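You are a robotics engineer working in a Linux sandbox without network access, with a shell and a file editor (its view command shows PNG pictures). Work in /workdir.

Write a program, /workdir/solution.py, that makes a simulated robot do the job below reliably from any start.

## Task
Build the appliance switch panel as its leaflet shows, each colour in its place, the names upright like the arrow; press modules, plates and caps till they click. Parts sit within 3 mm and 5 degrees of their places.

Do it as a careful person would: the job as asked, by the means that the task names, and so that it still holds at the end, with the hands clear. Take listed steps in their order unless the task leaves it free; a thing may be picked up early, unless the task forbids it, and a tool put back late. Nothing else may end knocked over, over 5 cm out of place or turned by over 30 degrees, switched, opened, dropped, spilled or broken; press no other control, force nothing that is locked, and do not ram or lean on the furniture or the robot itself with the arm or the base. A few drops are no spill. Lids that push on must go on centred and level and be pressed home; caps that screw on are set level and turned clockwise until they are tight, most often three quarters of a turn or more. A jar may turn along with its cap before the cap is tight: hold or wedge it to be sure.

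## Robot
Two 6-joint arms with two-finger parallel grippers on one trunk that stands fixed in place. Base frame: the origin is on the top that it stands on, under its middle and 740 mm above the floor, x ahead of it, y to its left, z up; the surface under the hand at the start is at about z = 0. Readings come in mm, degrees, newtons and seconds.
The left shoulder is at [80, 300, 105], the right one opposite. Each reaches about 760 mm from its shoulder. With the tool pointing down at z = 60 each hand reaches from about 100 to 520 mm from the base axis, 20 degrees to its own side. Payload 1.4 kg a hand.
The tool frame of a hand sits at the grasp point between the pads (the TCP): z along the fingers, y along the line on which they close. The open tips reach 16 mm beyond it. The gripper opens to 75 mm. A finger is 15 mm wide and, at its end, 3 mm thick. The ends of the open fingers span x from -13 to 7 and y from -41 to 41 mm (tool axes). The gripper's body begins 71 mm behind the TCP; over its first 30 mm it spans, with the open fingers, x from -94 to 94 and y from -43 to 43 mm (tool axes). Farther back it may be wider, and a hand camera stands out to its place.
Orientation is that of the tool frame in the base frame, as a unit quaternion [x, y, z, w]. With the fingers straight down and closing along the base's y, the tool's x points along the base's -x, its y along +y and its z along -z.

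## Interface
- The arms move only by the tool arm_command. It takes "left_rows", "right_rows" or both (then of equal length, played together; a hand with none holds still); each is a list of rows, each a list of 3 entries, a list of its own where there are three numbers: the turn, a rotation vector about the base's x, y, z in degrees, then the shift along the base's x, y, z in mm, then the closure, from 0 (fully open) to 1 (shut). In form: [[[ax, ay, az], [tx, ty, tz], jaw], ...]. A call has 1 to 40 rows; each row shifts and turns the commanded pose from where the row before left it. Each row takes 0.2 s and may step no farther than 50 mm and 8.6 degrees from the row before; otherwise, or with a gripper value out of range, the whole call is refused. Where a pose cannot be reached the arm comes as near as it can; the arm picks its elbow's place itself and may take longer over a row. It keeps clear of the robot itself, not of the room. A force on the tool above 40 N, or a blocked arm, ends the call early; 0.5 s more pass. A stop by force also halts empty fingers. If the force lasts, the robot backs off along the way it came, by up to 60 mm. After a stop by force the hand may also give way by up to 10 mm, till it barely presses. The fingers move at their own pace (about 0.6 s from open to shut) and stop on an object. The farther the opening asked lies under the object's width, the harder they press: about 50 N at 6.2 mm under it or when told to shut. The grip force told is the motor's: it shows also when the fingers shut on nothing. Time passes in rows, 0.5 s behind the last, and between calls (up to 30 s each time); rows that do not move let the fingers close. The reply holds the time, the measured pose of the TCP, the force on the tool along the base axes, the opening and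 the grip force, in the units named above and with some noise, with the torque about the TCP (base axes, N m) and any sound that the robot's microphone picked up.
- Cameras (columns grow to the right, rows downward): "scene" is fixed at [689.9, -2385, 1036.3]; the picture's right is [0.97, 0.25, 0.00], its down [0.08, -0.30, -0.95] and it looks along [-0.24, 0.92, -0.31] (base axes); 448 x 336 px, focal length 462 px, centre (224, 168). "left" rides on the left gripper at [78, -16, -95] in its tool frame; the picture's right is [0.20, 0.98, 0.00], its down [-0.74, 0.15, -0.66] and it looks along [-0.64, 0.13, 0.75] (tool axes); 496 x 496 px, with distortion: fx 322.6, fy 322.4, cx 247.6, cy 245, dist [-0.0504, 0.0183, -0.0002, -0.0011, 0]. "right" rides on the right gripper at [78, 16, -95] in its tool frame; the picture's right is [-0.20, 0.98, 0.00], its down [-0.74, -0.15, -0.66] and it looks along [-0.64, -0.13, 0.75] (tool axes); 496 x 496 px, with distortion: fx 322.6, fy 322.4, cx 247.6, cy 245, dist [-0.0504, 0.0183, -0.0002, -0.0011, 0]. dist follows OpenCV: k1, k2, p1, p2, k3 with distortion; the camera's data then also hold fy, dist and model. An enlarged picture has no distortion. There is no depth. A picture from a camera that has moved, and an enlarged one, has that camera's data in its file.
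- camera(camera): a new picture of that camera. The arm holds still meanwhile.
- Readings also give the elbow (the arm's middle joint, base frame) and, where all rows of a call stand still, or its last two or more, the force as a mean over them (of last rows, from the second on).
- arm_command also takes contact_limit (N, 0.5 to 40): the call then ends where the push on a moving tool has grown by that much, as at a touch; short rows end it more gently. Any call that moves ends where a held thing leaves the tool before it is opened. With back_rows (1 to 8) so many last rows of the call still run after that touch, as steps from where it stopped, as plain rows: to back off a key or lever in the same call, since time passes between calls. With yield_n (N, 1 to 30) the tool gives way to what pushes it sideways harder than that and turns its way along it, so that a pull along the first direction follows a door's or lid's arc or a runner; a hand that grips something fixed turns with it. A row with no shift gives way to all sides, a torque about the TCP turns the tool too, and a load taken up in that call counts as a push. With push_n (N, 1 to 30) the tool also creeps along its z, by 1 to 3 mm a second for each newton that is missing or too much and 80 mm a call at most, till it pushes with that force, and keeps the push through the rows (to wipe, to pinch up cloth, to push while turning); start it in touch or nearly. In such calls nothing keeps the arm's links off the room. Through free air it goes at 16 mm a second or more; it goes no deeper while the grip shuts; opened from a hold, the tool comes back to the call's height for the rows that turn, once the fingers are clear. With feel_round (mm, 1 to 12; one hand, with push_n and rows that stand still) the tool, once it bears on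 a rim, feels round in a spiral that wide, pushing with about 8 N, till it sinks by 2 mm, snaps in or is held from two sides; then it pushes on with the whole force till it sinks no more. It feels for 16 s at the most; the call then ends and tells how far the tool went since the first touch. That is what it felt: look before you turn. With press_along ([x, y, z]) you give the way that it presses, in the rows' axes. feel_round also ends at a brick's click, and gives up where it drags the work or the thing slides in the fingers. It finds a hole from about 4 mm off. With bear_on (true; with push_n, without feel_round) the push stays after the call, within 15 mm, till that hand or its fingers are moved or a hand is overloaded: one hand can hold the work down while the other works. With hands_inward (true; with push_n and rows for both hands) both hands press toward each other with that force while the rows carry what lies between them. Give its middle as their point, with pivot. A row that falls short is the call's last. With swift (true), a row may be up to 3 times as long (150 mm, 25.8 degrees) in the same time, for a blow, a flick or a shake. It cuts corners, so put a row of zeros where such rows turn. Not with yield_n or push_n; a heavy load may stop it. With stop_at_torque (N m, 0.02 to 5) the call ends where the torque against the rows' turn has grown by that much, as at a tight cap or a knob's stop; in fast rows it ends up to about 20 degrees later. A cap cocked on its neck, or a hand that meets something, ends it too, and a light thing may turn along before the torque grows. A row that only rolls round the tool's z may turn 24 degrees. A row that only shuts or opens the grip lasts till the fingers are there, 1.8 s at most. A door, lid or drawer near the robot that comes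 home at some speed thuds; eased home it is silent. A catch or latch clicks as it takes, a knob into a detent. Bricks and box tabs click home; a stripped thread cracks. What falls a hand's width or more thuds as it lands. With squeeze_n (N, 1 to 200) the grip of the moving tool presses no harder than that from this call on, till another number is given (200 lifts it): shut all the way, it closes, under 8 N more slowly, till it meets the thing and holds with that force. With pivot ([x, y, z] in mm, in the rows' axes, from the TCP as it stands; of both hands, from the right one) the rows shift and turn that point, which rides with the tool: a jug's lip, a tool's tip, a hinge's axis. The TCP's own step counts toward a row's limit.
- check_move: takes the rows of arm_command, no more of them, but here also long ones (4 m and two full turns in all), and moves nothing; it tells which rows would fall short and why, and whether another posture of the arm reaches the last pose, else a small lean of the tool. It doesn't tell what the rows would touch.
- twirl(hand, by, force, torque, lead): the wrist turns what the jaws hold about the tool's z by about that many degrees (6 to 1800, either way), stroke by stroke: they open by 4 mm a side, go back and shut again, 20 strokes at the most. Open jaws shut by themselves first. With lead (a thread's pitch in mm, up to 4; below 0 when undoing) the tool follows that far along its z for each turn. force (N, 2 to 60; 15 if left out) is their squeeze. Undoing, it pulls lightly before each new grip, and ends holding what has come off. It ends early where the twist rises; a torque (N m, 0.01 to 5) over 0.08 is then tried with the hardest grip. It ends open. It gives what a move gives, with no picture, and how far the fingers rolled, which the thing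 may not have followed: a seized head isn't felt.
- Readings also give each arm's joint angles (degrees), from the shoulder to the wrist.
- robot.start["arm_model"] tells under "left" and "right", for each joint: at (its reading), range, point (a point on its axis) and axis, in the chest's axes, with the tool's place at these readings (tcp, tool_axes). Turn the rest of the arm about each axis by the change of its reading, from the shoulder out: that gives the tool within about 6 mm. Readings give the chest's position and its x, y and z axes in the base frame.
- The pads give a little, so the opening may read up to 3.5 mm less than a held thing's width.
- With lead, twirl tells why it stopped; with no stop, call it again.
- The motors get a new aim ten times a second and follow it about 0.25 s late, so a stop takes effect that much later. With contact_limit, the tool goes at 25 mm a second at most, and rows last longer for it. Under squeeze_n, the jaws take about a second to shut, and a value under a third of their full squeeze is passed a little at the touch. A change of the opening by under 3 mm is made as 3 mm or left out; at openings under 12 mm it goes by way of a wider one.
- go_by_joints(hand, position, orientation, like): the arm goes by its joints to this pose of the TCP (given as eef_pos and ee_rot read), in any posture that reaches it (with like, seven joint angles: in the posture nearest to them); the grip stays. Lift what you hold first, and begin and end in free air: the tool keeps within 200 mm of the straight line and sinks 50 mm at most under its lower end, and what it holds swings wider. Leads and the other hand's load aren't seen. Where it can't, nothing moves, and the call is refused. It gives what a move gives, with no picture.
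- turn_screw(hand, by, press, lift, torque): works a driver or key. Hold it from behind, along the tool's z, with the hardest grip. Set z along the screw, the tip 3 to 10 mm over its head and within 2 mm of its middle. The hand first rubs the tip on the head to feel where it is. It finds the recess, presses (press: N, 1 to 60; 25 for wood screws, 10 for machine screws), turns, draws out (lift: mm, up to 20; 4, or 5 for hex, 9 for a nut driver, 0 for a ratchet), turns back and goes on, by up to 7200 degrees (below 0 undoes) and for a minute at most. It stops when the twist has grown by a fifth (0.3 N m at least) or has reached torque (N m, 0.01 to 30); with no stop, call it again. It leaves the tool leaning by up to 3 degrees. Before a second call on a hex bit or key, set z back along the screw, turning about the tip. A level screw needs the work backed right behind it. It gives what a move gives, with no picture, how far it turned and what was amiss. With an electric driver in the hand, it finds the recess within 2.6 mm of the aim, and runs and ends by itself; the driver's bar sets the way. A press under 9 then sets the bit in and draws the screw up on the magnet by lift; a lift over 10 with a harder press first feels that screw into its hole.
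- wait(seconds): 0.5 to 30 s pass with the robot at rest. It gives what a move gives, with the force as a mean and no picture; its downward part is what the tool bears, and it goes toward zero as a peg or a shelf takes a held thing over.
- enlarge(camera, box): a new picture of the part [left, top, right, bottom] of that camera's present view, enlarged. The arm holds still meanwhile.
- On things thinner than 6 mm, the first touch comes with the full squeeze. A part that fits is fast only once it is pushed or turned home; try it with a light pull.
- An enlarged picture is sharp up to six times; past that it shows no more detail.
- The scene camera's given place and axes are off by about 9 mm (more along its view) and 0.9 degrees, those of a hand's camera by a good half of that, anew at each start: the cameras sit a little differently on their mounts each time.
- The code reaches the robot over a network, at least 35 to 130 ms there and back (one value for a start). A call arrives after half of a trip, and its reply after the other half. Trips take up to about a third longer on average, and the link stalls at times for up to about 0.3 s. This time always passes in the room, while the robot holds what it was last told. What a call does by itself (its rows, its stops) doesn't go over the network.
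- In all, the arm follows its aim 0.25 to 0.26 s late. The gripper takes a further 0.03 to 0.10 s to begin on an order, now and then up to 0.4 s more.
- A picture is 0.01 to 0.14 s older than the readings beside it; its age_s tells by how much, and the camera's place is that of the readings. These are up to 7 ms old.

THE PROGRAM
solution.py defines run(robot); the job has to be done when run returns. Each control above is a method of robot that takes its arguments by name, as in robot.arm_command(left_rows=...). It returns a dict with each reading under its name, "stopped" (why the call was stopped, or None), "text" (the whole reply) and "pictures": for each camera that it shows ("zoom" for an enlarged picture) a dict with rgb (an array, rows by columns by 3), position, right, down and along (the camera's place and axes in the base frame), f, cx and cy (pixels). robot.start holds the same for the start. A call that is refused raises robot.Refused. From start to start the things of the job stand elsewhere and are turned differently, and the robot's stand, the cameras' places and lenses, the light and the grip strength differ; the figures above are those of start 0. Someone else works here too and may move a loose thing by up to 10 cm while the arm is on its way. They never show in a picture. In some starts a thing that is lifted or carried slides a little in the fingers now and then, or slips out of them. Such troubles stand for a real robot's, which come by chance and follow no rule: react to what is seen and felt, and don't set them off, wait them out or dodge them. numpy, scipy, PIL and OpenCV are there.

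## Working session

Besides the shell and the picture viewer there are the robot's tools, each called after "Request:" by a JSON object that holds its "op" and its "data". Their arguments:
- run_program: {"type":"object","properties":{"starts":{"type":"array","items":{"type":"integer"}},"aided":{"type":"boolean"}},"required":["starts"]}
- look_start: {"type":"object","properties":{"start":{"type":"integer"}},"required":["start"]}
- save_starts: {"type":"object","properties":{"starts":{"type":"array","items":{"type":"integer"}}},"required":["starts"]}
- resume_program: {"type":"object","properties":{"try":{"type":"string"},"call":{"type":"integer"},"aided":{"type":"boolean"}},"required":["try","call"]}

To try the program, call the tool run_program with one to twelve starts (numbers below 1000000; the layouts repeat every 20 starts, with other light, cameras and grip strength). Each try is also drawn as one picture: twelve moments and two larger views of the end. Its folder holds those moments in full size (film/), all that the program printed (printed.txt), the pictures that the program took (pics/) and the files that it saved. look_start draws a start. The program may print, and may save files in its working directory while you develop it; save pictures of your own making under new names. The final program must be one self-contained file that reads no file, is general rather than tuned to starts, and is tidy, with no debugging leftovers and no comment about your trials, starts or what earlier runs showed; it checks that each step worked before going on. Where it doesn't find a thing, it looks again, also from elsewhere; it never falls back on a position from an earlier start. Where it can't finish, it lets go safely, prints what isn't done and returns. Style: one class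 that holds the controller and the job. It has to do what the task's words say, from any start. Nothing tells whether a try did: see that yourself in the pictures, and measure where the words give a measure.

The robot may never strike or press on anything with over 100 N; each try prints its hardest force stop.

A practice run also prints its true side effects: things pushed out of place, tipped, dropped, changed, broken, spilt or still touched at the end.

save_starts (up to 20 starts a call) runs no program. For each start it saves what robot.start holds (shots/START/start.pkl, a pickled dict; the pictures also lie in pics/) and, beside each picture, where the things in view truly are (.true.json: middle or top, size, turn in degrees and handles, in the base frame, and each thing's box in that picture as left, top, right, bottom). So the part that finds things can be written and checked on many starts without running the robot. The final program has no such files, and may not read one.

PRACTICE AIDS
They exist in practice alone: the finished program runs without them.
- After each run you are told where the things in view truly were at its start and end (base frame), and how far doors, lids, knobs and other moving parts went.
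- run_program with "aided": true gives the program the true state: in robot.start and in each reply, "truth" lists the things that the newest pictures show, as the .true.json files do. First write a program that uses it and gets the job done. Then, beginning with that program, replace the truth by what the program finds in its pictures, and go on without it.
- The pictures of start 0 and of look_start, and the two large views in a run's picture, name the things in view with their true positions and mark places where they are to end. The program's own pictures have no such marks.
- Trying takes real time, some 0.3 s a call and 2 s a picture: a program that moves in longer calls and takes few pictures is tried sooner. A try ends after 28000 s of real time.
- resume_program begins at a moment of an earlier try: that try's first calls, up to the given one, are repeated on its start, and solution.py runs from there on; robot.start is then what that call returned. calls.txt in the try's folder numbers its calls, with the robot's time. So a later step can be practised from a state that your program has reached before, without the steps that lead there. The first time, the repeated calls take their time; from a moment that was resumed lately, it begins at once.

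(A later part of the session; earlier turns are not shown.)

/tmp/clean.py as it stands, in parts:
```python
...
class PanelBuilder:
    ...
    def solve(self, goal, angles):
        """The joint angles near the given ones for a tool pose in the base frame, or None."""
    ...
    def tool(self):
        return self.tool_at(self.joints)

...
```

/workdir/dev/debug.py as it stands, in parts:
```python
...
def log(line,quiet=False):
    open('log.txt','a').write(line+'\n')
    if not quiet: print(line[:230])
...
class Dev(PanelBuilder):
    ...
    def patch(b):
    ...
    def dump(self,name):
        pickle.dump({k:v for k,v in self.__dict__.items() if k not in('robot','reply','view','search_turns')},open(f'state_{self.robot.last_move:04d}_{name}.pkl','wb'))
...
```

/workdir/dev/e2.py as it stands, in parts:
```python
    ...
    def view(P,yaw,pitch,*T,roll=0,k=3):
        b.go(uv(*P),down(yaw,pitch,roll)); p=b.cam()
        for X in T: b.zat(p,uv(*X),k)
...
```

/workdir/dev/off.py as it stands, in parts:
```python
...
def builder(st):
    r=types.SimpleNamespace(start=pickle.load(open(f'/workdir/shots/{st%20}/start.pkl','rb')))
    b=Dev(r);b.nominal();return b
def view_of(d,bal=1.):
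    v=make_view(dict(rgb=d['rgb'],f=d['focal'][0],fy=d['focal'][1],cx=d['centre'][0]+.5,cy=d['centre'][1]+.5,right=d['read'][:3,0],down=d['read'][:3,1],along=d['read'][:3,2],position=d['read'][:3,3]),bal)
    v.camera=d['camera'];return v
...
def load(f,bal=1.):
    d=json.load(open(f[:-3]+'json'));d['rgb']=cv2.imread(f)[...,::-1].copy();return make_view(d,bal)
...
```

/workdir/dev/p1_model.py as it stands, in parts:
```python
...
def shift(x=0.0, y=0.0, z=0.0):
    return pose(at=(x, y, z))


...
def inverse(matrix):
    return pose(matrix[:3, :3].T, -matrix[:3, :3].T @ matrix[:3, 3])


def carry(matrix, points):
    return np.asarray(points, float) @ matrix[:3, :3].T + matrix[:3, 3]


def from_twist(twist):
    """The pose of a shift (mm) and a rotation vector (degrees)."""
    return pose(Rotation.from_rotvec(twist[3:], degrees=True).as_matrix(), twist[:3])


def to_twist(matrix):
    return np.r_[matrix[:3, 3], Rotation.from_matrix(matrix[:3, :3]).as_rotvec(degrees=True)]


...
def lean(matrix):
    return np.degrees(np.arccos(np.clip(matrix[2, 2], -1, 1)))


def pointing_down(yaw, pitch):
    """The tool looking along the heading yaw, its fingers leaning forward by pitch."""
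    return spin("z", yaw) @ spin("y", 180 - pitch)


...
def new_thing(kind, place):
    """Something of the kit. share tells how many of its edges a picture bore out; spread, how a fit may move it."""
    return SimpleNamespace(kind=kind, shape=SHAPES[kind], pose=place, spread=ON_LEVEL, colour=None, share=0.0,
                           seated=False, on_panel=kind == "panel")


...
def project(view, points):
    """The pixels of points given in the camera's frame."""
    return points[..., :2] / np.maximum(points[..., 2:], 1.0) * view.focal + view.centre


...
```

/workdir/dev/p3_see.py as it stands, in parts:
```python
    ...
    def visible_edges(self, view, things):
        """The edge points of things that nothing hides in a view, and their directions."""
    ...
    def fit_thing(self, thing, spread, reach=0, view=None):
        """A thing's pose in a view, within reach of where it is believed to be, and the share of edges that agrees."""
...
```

View /tmp/m.png

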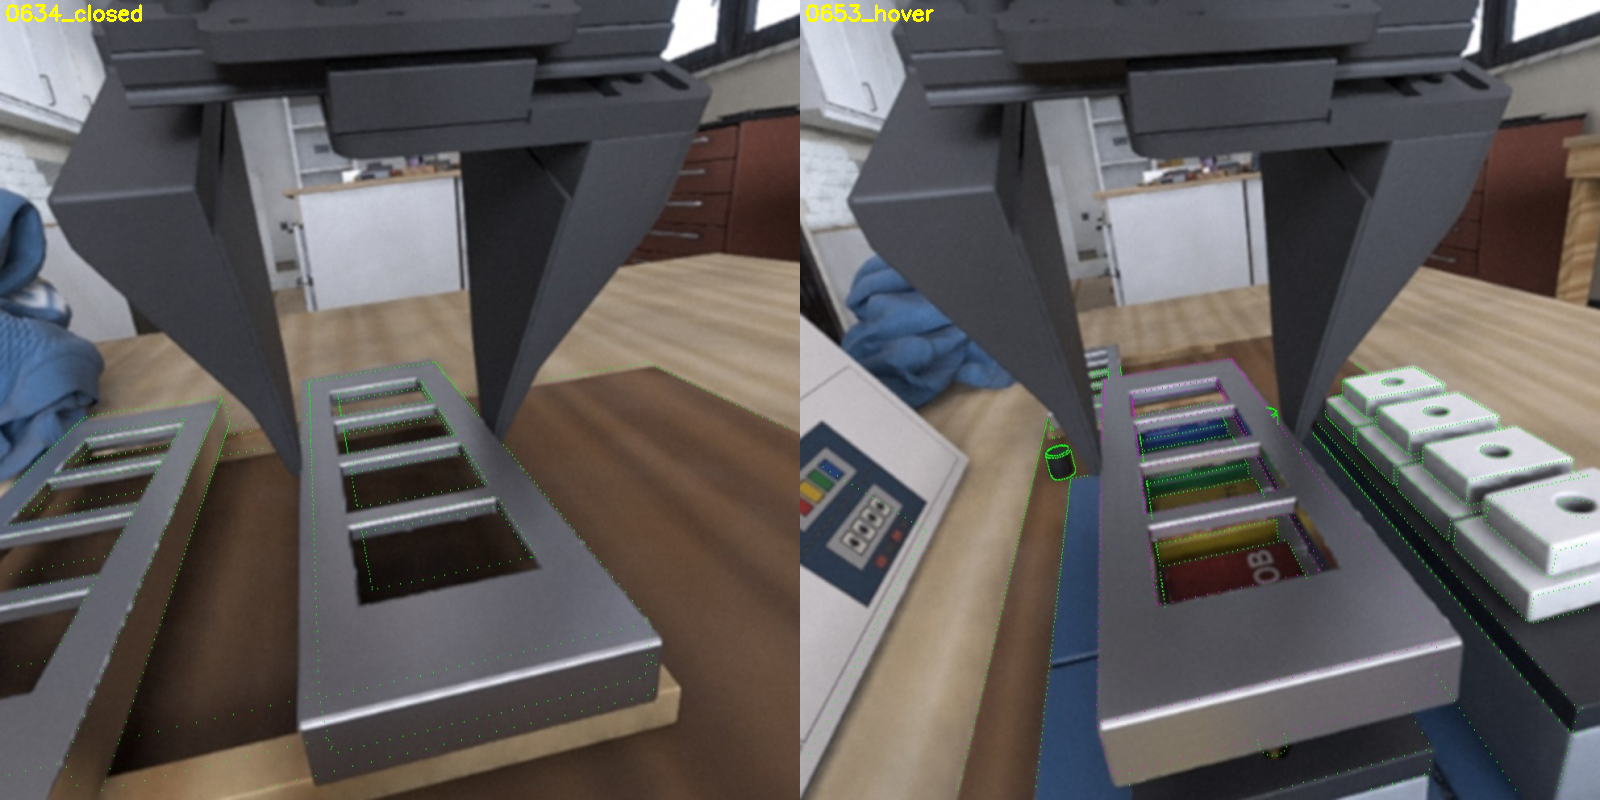

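```bash
cd /workdir/dev; cat >> off.py <<'EOF'
def picmap(r):
    calls=[int(l.split()[0]) for l in open(r+'/calls.txt') if l.split()[3] in('camera','enlarge')]
    pics=sorted((f for f in glob.glob(r+'/pics/*.png') if not f.split('/')[-1].startswith('000')),key=lambda f:int(f.split('/')[-1].split('_')[0]))
    assert len(calls)==len(pics),(len(calls),len(pics))
    return dict(zip(calls,pics))
def at_call(r,n,pm=None):
    """builder with the last dumped state before call n and the last whole picture up to n"""
    pm=pm or picmap(r);st=[f for f in sorted(glob.glob(r+'/state_*')) if int(f.split('state_')[1][:4])<=n][-1]
    b=builder(0);d=pickle.load(open(st,'rb'));b.__dict__.update(d);b.patch()
    told=builder_told(r)
    f=[pm[k] for k in sorted(pm) if k<=n and 'right' in pm[k]][-1]
    b.view=load(f,b.balance);tool=b.view.read@inverse(told)
    q=b.solve(tool,np.array([np.degrees(np.arctan2(*(tool[:2,3]-b.joint_points[0,:2])[::-1])),20,85,65,90,0]))
    b.joints=q;b.offsets=b.bias;b.view.camera=b.tool@b.mount
    return b
def builder_told(r):
    d=json.load(open(r+'/pics/000_right.json'));st=int(r.split('start')[-1].split('/')[0])
    return builder(st).mount
def show(b,things,out,k=2):
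    v=b.view;im=cv2.resize(v.rgb[...,::-1],None,fx=k,fy=k,interpolation=cv2.INTER_CUBIC)
    P,_=b.visible_edges(v,things)
    for x,y in ((project(v,carry(inverse(v.camera),P))+.5)*k).astype(int): im[y-1:y+1,x-1:x+1]=(255,0,255)
    im=im[::-1,::-1].copy()
    if out: cv2.imwrite(out,im)
    return im
EOF
cat > h7.py <<'EOF'
from off import *
import re
kind=sys.argv[1];out=[]
for r in sorted(glob.glob('/workdir/runs/028_*')+glob.glob('/workdir/runs/033_*')):
    L=open(r+'/log.txt').read().split('\n');pm=picmap(r)
    for i,l in enumerate(L):
        m=re.match(r'(\d+) part %s \d \[(.*?)\] \[(.*?)\]'%kind,l)
        if not m: continue
        rest=[x for x in L[i+1:i+200]]
        k=next((j for j,x in enumerate(rest) if re.match(r'\d+ (held|part|AGAIN)',x)),None)
        if k is None or 'held' not in rest[k]: continue
        n=int(rest[k].split()[0]);closed=[x for x in rest[:k] if ' closed ' in x][0]
        P=from_twist(np.array(m[2].split(),float));grasp=inverse(P)@pointing_down(0,0)@from_twist(np.array(m[3].split(),float))
        b=at_call(r,n,pm);b.reply=dict(b.reply,right_gripper_width=51.);b.things=[]
        out.append(dict(r=r,n=n,rgb=b.view.rgb,focal=b.view.focal,centre=b.view.centre,read=b.view.read,camera=b.mount,bal=b.balance,mount=b.mount,grip=inverse(grasp),closed=closed.split()[-1],held=rest[k].split()[-3],pitch=round(180-lean(grasp))))
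pickle.dump(out,open(f'/tmp/{kind}_held.pkl','wb'));print(len(out))
EOF
python3 h7.py plate; python3 h7.py frame; cat > h8.py <<'EOF'
from off import *
kind=sys.argv[1]
b=builder(0);b.things=[];b.reply=dict(b.reply,right_gripper_width=51.)
ims=[];best=[]
for d in pickle.load(open(f'/tmp/{kind}_held.pkl','rb')):
    b.mount=d['mount'];b.view=view_of(d,d['bal']);fits=[]
    for dx in range(-6,7,2):
      for dz in (-1.5,0,1.5):
        t=new_thing(kind,d['grip']@shift(dx,0,dz));p,s=b.fit_thing(t,(2,2,2,2,2,2),2);fits.append((s,to_twist(inverse(d['grip'])@p),p))
    fits.sort(key=lambda f:-f[0]);s0,t0,p0=fits[0]
    other=next((f for f in fits if np.abs(f[1]-t0)[:2].max()>0.8),(0,t0))
    print(d['r'][-12:],d['pitch'],'closed',d['closed'],'held',d['held'],'best',round(s0,2),t0,'| other',round(other[0],2),other[1][:3]-t0[:3],sum(np.abs(f[1]-t0)[:2].max()<0.8 for f in fits))
    best.append(p0)
pickle.dump(best,open(f'/tmp/{kind}_best.pkl','wb'))
EOF
python3 h8.py plate > /tmp/a.txt & python3 h8.py frame > /tmp/b.txt; wait; sed -e 's/  */ /g' /tmp/a.txt; sed -e 's/  */ /g' /tmp/b.txt | cut -d' ' -f1-8 | tr '\n' ';'
```

```text
23
24
028_start200 35 closed 0.71 held 0.64 best 0.65 [ 2.33 0.08 0.07 -0.59 -0.95 -0.32] | other 0.64 [-0.87 0.12 0.29] 9
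028_start200 25 closed 0.69 held 0.72 best 0.76 [-0.7 0.23 0.37 0.04 -0.05 -0.07] | other 0.61 [0.91 0.02 0.02] 11
028_start203 20 closed 0.83 held 0.83 best 0.84 [-1.4 0.13 -0.28 -0.34 -0.02 -0.11] | other 0.54 [ 6.45 -0.02 -0.07] 16
028_start203 30 closed 0.76 held 0.77 best 0.79 [-0.71 -0.04 0.86 -0.87 -0.1 -0.26] | other 0.61 [ 4.15 0.33 -2.01] 14
028_start207 25 closed 0.69 held 0.67 best 0.7 [-1.29 0.17 0.27 -0.52 0.7 0.3 ] | other 0.56 [ 3.32 -0.13 -1.99] 12
028_start207 40 closed 0.64 held 0.66 best 0.68 [ 0.41 -0.04 0.92 -0.04 0.47 -0.22] | other 0.65 [ 0.9 -0. -0.21] 12
028_start209 30 closed 0.76 held 0.75 best 0.76 [ 0.23 0.28 -0.26 0.01 0.13 -0.18] | other 0.66 [ 0.97 -0. 0.02] 12
028_start209 20 closed 0.8 held 0.79 best 0.8 [-0.04 0.35 0.63 0.09 -0.82 -0.07] | other 0.67 [ 0.81 -0.01 -0.06] 10
028_start211 35 closed 0.83 held 0.76 best 0.77 [ 0.52 0.17 0.5 0.64 -0.32 -0.08] | other 0.69 [-2.16 0.01 0.64] 10
028_start211 20 closed 0.78 held 0.83 best 0.84 [ 0.99 -0.06 0.5 -0.83 -0.11 0.24] | other 0.7 [ 0.82 -0.15 -0.33] 9
028_start305 20 closed 0.81 held 0.72 best 0.72 [-0.84 0.15 0.57 -0.12 -0.19 -0.31] | other 0.6 [-1.97 0.15 1.3 ] 13
028_start305 30 closed 0.65 held 0.65 best 0.73 [-1.95 -0.02 2.07 -0.81 0.41 -0.56] | other 0.66 [0.93 0.04 0.08] 10
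028_start306 35 closed 0.83 held 0.73 best 0.74 [ 0.77 0.6 0.82 0.21 -0.24 0.38] | other 0.7 [ 0.8 -0.16 -0.03] 10
028_start306 25 closed 0.74 held 0.8 best 0.83 [-0.13 0.23 0.11 -0.6 -0.63 0.17] | other 0.66 [ 3.01 0.28 -1.65] 15
028_start308 30 closed 0.77 held 0.73 best 0.74 [ 1.03 0.29 -0.56 -0.15 -0.83 0.12] | other 0.65 [0.91 0.03 0.09] 12
028_start308 20 closed 0.73 held 0.78 best 0.8 [-1.08 0.27 -0.04 0.06 -0.61 0.05] | other 0.66 [ 0.87 -0.03 -0.02] 14
033_start402 20 closed 0.79 held 0.72 best 0.74 [ 1.51 0.26 -0.6 -0.19 -0.57 -0.19] | other 0.55 [-5.2 0.27 0.9 ] 14
033_start402 35 closed 0.68 held 0.66 best 0.67 [-0.57 -0.02 1.82 -0.09 0.03 -0.18] | other 0.64 [ 0.83 -0.1 -0.27] 12
033_start406 35 closed 0.83 held 0.73 best 0.73 [ 1.53 0.33 -0.34 0.19 -0.1 0.03] | other 0.72 [-0.85 0.03 0.17] 7
033_start406 25 closed 0.74 held 0.8 best 0.82 [-1.16 0.27 0.07 0.63 -0.29 -0.23] | other 0.76 [-0.89 0.13 0.38] 12
033_start407 25 closed 0.53 held 0.53 best 0.48 [-5.45 1.3 -3.86 0.61 0.52 0.71] | other 0.4 [ 1.92 -0.4 3.55] 3
033_start408 20 closed 0.78 held 0.75 best 0.75 [ 0.13 0.33 0.48 -0.14 -0.44 -0.29] | other 0.64 [ 1.03 -0.14 -0.22] 12
033_start408 30 closed 0.71 held 0.76 best 0.71 [-0.75 0.28 0.49 -0.31 0.05 0.61] | other 0.63 [0.95 0.31 0.51] 13
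028_start200 0 closed 0.78 held 0.65 best 0.66;028_start200 0 closed 0.81 held 0.73 best 0.74;028_start203 0 closed 0.81 held 0.8 best 0.81;028_start203 0 closed 0.8 held 0.8 best 0.81;028_start207 0 closed 0.74 held 0.65 best 0.68;028_start207 0 closed 0.74 held 0.7 best 0.7;028_start209 0 closed 0.74 held 0.73 best 0.76;028_start209 0 closed 0.75 held 0.74 best 0.75;028_start211 0 closed 0.78 held 0.83 best 0.84;028_start211 0 closed 0.78 held 0.81 best 0.83;028_start305 0 closed 0.77 held 0.68 best 0.73;028_start305 0 closed 0.77 held 0.73 best 0.74;028_start306 0 closed 0.82 held 0.76 best 0.77;028_start306 0 closed 0.79 held 0.81 best 0.82;028_start308 0 closed 0.81 held 0.76 best 0.76;028_start308 0 closed 0.82 held 0.78 best 0.79;033_start402 0 closed 0.81 held 0.69 best 0.7;033_start402 0 closed 0.8 held 0.7 best 0.71;033_start406 0 closed 0.83 held 0.83 best 0.83;033_start406 0 closed 0.82 held 0.84 best 0.84;033_start407 0 closed 0.75 held 0.71 best 0.72;033_start407 0 closed 0.75 held 0.72 best 0.74;033_start408 0 closed 0.78 held 0.74 best 0.76;033_start408 0 closed 0.74 held 0.76 best 0.76;
```

```bash
cd /workdir/dev; ls; wc -l p*.py; cat p2_arm.py
```

```text
a3.py
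a3b.py
ba.py
ba2.py
base.py
build.sh
debug.py
e1.py
e2.py
e3.py
e4.py
e5.py
ed.py
f1.py
f2.py
fing.py
fing2.py
full.py
g1.py
g10.py
g11.py
g12.py
g13.py
g2.py
g3.py
g4.py
g5.py
g6.py
g7.py
g8.py
g9.py
geo.py
h1.py
h2.py
h3.py
h4.py
h5.py
h6.py
h7.py
h8.py
k2.py
kin.py
kinb.py
lg.py
mont.py
off.py
ov.py
p1_model.py
p2_arm.py
p3_see.py
p4_find.py
p5_job.py
strip.py
t1.py
t2.py
t3.py
t4.py
t5.py
t6.py
t7.py
t8.py
vis.py
   689 p1_model.py
   314 p2_arm.py
   174 p3_see.py
   255 p4_find.py
   486 p5_job.py
  1918 total

class PanelBuilder:
    """The right arm's controller and the job."""

    def __init__(self, robot):
        self.robot = robot
        self.reply = robot.start
        self.clicked = False        # whether the last sound was that of a latch taking
        self.latches = 0            # how many were heard to take, less those heard to come open
        self.doubtful_latches = 0   # how many should have taken and were never heard to

        model = robot.start["arm_model"]["right"]
        self.joint_numbers = [k for k, axis in enumerate(model["axis"]) if np.any(axis)]
        chest = pose(squared(np.array(robot.start["chest axes"]).T), robot.start["chest position"])
        axes = np.array(model["axis"], float)[self.joint_numbers] @ chest[:3, :3].T
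        self.joint_axes = axes / np.linalg.norm(axes, axis=1, keepdims=True)
        self.joint_points = carry(chest, np.array(model["point"])[self.joint_numbers])
        self.joint_zero = np.array(model["at"], float)[self.joint_numbers]
        self.joint_range = np.array(model["range"], float)[self.joint_numbers]
        self.tool_zero = chest @ pose(squared(np.array(model["tool_axes"]).T), model["tcp"])

        self.joints = self.read_joints()        # as read
        self.bias = np.zeros(6)                 # true angles less the read ones, over all postures
        self.offsets = np.zeros(6)              # the same in the last picture
        self.sightings = []                     # postures, and the tool's pose as seen in them
        self.aim = self.forward(self.joints)    # the commanded pose, base frame
        self.lag = np.tile(FRICTION, (2, 1))    # the friction as learnt, each way
        self.jaw = 0.0

        self.kit = np.eye(4)                    # the kit in the base frame
        self.view = make_view(robot.start["pictures"]["right"])
        self.mount = inverse(self.read_tool()) @ self.view.read     # the camera in the tool's frame
        self.balance = np.ones(3)               # takes out the camera's colour cast
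        self.board, self.panel = new_thing("board", np.eye(4)), new_thing("panel", np.eye(4))
        self.things = [self.board, self.panel]
        self.steps = []
        self.search_turns = itertools.cycle((0, -60, 30, -90))     # each search begins from another side
        self.held, self.grip = None, None       # the part in the hand, and its pose in the tool's frame
        self.grip_share = 0.0                   # how well its edges were last seen
        self.grip_width = 0.0

    # ------------------------------------------------------------------ kinematics

    def read_tool(self):
        return pose(Rotation.from_quat(self.reply["right_ee_rot"]).as_matrix(), self.reply["right_eef_pos"])

    def read_joints(self):
        """The joint angles, made finer than they are told by the tool's pose."""
        angles = np.array(self.reply["right_joint angles"], float)[self.joint_numbers]
        tool, rates = self.forward(angles), self.jacobian(angles)
        weights = np.r_[[10.0] * 3, [14.0] * 3]
        system = np.vstack([rates * weights[:, None], 14 * np.eye(6)])
        wanted = np.r_[gap(tool, self.read_tool()) * weights, np.zeros(6)]
        return angles + np.linalg.lstsq(system, wanted, rcond=None)[0]

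    def links(self, angles):
        """The motion of each link from the model's posture, from the shoulder out."""
        turns = Rotation.from_rotvec(self.joint_axes * (angles - self.joint_zero)[:, None], degrees=True).as_matrix()
        steps = [pose(turn, point - turn @ point) for turn, point in zip(turns, self.joint_points)]
        return list(itertools.accumulate(steps, np.matmul))

    def forward(self, angles):
        return self.links(angles)[-1] @ self.tool_zero

    def jacobian(self, angles, point=None):
        """The shift of a point on the tool (the TCP by default) and the turn for a degree of each joint."""
        links = self.links(angles)
        point = (links[-1] @ self.tool_zero)[:3, 3] if point is None else point
        axes = np.array([link[:3, :3] @ axis for link, axis in zip(links, self.joint_axes)])
        places = np.array([carry(link, place) for link, place in zip(links, self.joint_points)])
        return np.c_[np.radians(np.cross(axes, point - places)), axes].T

    def solve(self, goal, angles):
        """The joint angles near the given ones for a tool pose in the base frame, or None."""
        angles = np.array(angles, float)
        for _ in range(40):
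            error = gap(self.forward(angles), goal)
            if np.abs(error).max() < 0.005:
                return angles
            rates = self.jacobian(angles)
            step = np.linalg.solve(rates.T @ rates + 1e-4 * np.eye(6), rates.T @ error)
            angles += step / max(1.0, np.abs(step).max() / 20)
            angles[2] = max(angles[2], 15.0)
        return None

    def posture(self, tool, margin=1.5):
        """The readings at which the tool truly has this pose, or None if the arm can't take it."""
        goal = self.kit @ tool
        bearing = np.degrees(np.arctan2(*(goal[:2, 3] - self.joint_points[0, :2])[::-1]))
        roll = (bearing - heading(goal)) % 360 - 180
        angles = self.solve(goal, (bearing, 20, 85, 65, 90, roll))
        if angles is None:
            return None
        angles -= self.offsets
        inside = (angles > self.joint_range[:, 0] + margin) & (angles < self.joint_range[:, 1] - margin)
        return angles if inside.all() and angles[2] > 20 + 2.5 * margin else None

    def easy_posture(self, tool):
        """Like posture, but the tool leans outward as far as it must to get to its place."""
        outward = inverse(self.kit)[:3, :3] @ np.r_[(self.kit @ tool)[:2, 3] - self.joint_points[0, :2], 0]
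        hinge = np.cross(outward, (0, 0, 1)) / np.linalg.norm(outward)
        for tilt in range(0, 61, 2):
            angles = self.posture(moved(tool, np.r_[0, 0, 0, hinge * tilt]), 3)
            if angles is not None:
                return angles
        return None

    def learn(self, tool):
        """Takes in the tool's pose as seen. Each new posture refines the kit's place and the joints' bias."""
        if all(np.linalg.norm((angles - self.joints) * POSTURE_SCALE) > 8 for angles, _ in self.sightings):
            self.sightings.append((self.joints, tool))
            weights, priors = np.array([1, 1, 1, 3, 3, 3.0]), np.r_[0.7, 0.7, 0.7, 0.3, 0.3, 0.3, 0, 0, 0.05, 1, 1, 0]
            for _ in range(3):
                rates, errors = [np.diag(priors)], [-priors * np.r_[self.bias, to_twist(
                    self.kit @ spin("z", -heading(self.kit)))]]
                for angles, seen in self.sightings:
                    kit_rates = np.eye(6)
                    kit_rates[:3, 3:] = np.radians(np.cross(np.eye(3), self.kit[:3, :3] @ seen[:3, 3])).T
                    rates.append(np.c_[self.jacobian(angles + self.bias), -kit_rates] * weights[:, None])
                    errors.append(gap(self.forward(angles + self.bias), self.kit @ seen) * weights)
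                step = np.linalg.lstsq(np.vstack(rates), np.concatenate(errors), rcond=None)[0]
                self.bias, self.kit = self.bias + step[:6], moved(self.kit, step[6:])
        angles = self.solve(self.kit @ tool, self.joints + self.bias)
        self.offsets = self.bias if angles is None else angles - self.joints

    def tool_at(self, angles):
        return inverse(self.kit) @ self.forward(angles + self.offsets)

    def rates_at(self, point):
        """The shift of a point that rides with the tool, and the turn, for a degree of each joint."""
        rates = self.jacobian(self.joints + self.offsets, carry(self.kit, point))
        return np.kron(np.eye(2), self.kit[:3, :3].T) @ rates

    @property
    def tool(self):
        return self.tool_at(self.joints)

    @property
    def opening(self):
        return self.reply["right_gripper_width"]

    # ------------------------------------------------------------------ motion

    def take_reply(self, reply):
        self.reply = self.listen(reply)
        self.joints = self.read_joints()

    def listen(self, reply):
        for sound in re.findall("snap|click|pop", " ".join(re.findall("^heard.*", reply["text"], re.MULTILINE))):
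            self.clicked = sound != "pop"
            self.latches += 1 if self.clicked else -1
        return reply

    def play(self, postures, **options):
        """Commands one posture a row, putting in more rows where a step would be too long."""
        rows = []
        for angles in postures:
            goal = self.forward(angles)
            step = gap(self.aim, goal)
            count = int(max(np.linalg.norm(step[:3]) / 45, np.linalg.norm(step[3:]) / 8)) + 1
            rows += [[(step[3:] / count).tolist(), (step[:3] / count).tolist(), self.jaw]] * count
            self.aim = goal
        for first in range(0, len(rows), 40):
            self.take_reply(self.robot.arm_command(right_rows=rows[first:first + 40], **options))
            short = self.reply["stopped"] or "out of reach" in self.reply["text"]
            if short:
                self.aim = self.forward(self.joints)
            if short and not self.reply["stopped"]:
                self.anchor()
            if self.held and (self.opening < self.grip_width - 3 or "left the tool" in str(self.reply["stopped"])):
                self.take_reply(self.robot.wait(seconds=1.5))
                self.grip_width = self.opening
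                if self.opening < 2:
                    raise LookupError("it slipped out of the fingers")
            if short:
                return False
        return True

    def anchor(self):
        """Commands the present aim outright, so that the rows that follow start from a known pose."""
        try:
            self.take_reply(self.robot.go_by_joints(
                hand="right", position=self.aim[:3, 3].tolist(), like=list(self.reply["right_joint angles"]),
                orientation=Rotation.from_matrix(self.aim[:3, :3]).as_quat().tolist()))
        except self.robot.Refused:
            pass

    def lead(self, step):
        """What the command has to add to a step of the joints to overcome their friction."""
        return np.where(step > 0, self.lag[0], -self.lag[1]) * (step != 0)

    def follow(self, postures, pace=25.0):
        """Goes through the postures at so many mm a row, with the joints' friction made up for."""
        if any(goal is None for goal in postures):
            return False
        path = [self.joints]
        for goal in postures:
            start, step = path[-1], gap(self.forward(path[-1]), self.forward(goal))
            count = int(max(np.linalg.norm(step[:3]) / pace, np.abs(goal - start).max() / 7)) + 1
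            path += [start + (goal - start) * k / count for k in range(1, count + 1)]
        aims = []
        for before, angles in zip(path, path[1:]):
            step = angles - before
            aims.append(angles + 0.7 * self.lead(step) * np.minimum(np.abs(step) / 0.15, 1))
        return self.play(aims + [aims[-1], path[-1]])

    def straight(self, tool, pace=12.0):
        """Moves the tool along a straight line to a pose."""
        start = self.tool
        step = gap(start, tool)
        count = int(np.linalg.norm(step[:3]) / 12) + 1
        stops = [moved(start, step * k / count) for k in range(1, count + 1)]
        postures = [self.posture(stop) for stop in stops]
        return self.follow([self.easy_posture(stop) if angles is None else angles
                            for stop, angles in zip(stops, postures)], pace)

    def raised(self, tool):
        """The tool's pose, lifted until the hand and what it holds, should that swing, pass over everything."""
        top = max(carry(thing.pose, thing.shape.corners)[:, 2].max() for thing in self.kit_things())
        low = carry(tool, hand_points(self.opening))[:, 2].min()
        for swing in (-35, 0, 35) if self.held else ():
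            low = min(low, lowest(self.held.shape, self.swung(tool, swing)))
        return shift(z=max(0.0, top + 24 - low)) @ tool

    def swung(self, tool, angle):
        """The held part's pose, had it swung by an angle between the fingertips."""
        return tool @ shift(z=FINGER_TIP - 2) @ spin("y", angle) @ shift(z=2 - FINGER_TIP) @ self.grip

    def rise(self):
        clear = self.raised(self.tool)
        return clear[2, 3] < self.tool[2, 3] + 3 or self.straight(clear, 25.0)

    def travel(self, tool):
        """Rises clear of everything and swings across to a pose, or to above it if it lies lower.

        Tells whether the arm got there.
        """
        for _ in range(3):
            start, end = self.raised(self.tool), self.raised(tool)
            if not self.rise():
                continue
            self.offsets, self.lag = self.bias, (self.lag + FRICTION) / 2
            first, last, across = self.joints, self.easy_posture(end), []
            if last is None:
                return False
            for share in np.linspace(0, 1, int(np.abs(last - first).max() / 6) + 2)[1:-1]:
                between = self.tool_at(first + share * (last - first))
                between[2, 3] = (1 - share) * start[2, 3] + share * end[2, 3]
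                across.append(self.easy_posture(self.raised(between)))
            if self.follow([angles for angles in across if angles is not None] + [last], 30.0):
                self.anchor()
                return True
        return False

    def lowered(self, point, drop):
        """The posture in which the shoulder alone has lowered a point that rides with the tool."""
        return self.joints - np.eye(6)[1] * drop / self.rates_at(point)[2, 1]

    def landing(self, place, drop):
        """A pose that rides with the tool as it will be once it has sunk by so much, but at its present height."""
        landed = self.tool_at(self.lowered(place[:3, 3], drop)) @ inverse(self.tool) @ place
        return shift(z=place[2, 3] - landed[2, 3]) @ landed

    def sink(self, point, drop):
        """Lowers a point by the shoulder alone: the other joints stick, so that it keeps its line."""
        goal = self.lowered(point, drop)
        for effort in (0.85, 1.25, 1.65):
            step = np.eye(6)[1] * (goal - self.joints)
            if step[1] * np.sign(drop) < 0.3:
                break
            count, lead = int(abs(step[1]) / 0.3) + 1, effort * FRICTION * np.sign(step)
            self.play([self.joints + step * min(1.0, k / count) + lead for k in range(1, count + 2)])

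    def push(self, point, force):
        """Presses straight down at a point, by commanding each joint past its place by its share of the force."""
        return self.play([self.joints - force * np.degrees(self.rates_at(point)[2]) / STIFFNESS] * 4)

    def can_reach(self, angles):
        """Whether the arm keeps clear of the robot's own body in a posture."""
        step = gap(self.aim, self.forward(angles))
        reply = self.robot.check_move(right_rows=[[step[3:].tolist(), step[:3].tolist(), self.jaw]])
        return "robot's body" not in reply["text"]

    def nudge(self, point, error, tolerance):
        """Lessens the error of a point on the tool with a short pulse of a few joints.

        A joint sticks and then slips by a scattered amount, so only the joints move whose gain
        outweighs their scatter. The pulses' strength is learnt from how far they went.
        """
        rates = self.rates_at(point) / tolerance[:, None]
        wanted, best, step = error / tolerance, np.inf, np.zeros(6)
        for moving in itertools.product((False, True), repeat=6):
            used = rates[:, moving]
            sizes = (used ** 2).sum(0)
            part = np.linalg.solve(used.T @ used + np.diag(0.005 * sizes + 1e-6), used.T @ wanted)
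            scatter = np.minimum(0.05 + 0.35 * np.abs(part), 0.16)
            cost = ((wanted - used @ part) ** 2).sum() + 0.6 * (sizes * scatter ** 2).sum()
            if any(moving) and cost < best:
                best, step = cost, np.zeros(6)
                step[list(moving)] = part
        before = self.joints
        self.play([before + step + self.lead(step)] * 2 + [before + step] * 2)
        self.note("      nudge", error, step, self.joints - before, self.lead(step), quiet=True)
        short = np.abs(step) - (self.joints - before) * np.sign(step)
        for k in np.nonzero(step)[0]:
            stuck = short[k] > 0.8 * abs(step[k])
            change = max(0.12, 0.5 * short[k]) if stuck else 0.5 * short[k]
            way = int(step[k] < 0)
            self.lag[way, k] = np.clip(self.lag[way, k] + np.clip(change, -0.25, 0.25), 0.1, 2 * FRICTION[k])

    def set_opening(self, opening, **options):
        self.jaw = float(np.clip(1 - opening / FULL_OPENING, 0, 1))
        self.play([self.joints] * (6 if options else 3), **options)
```

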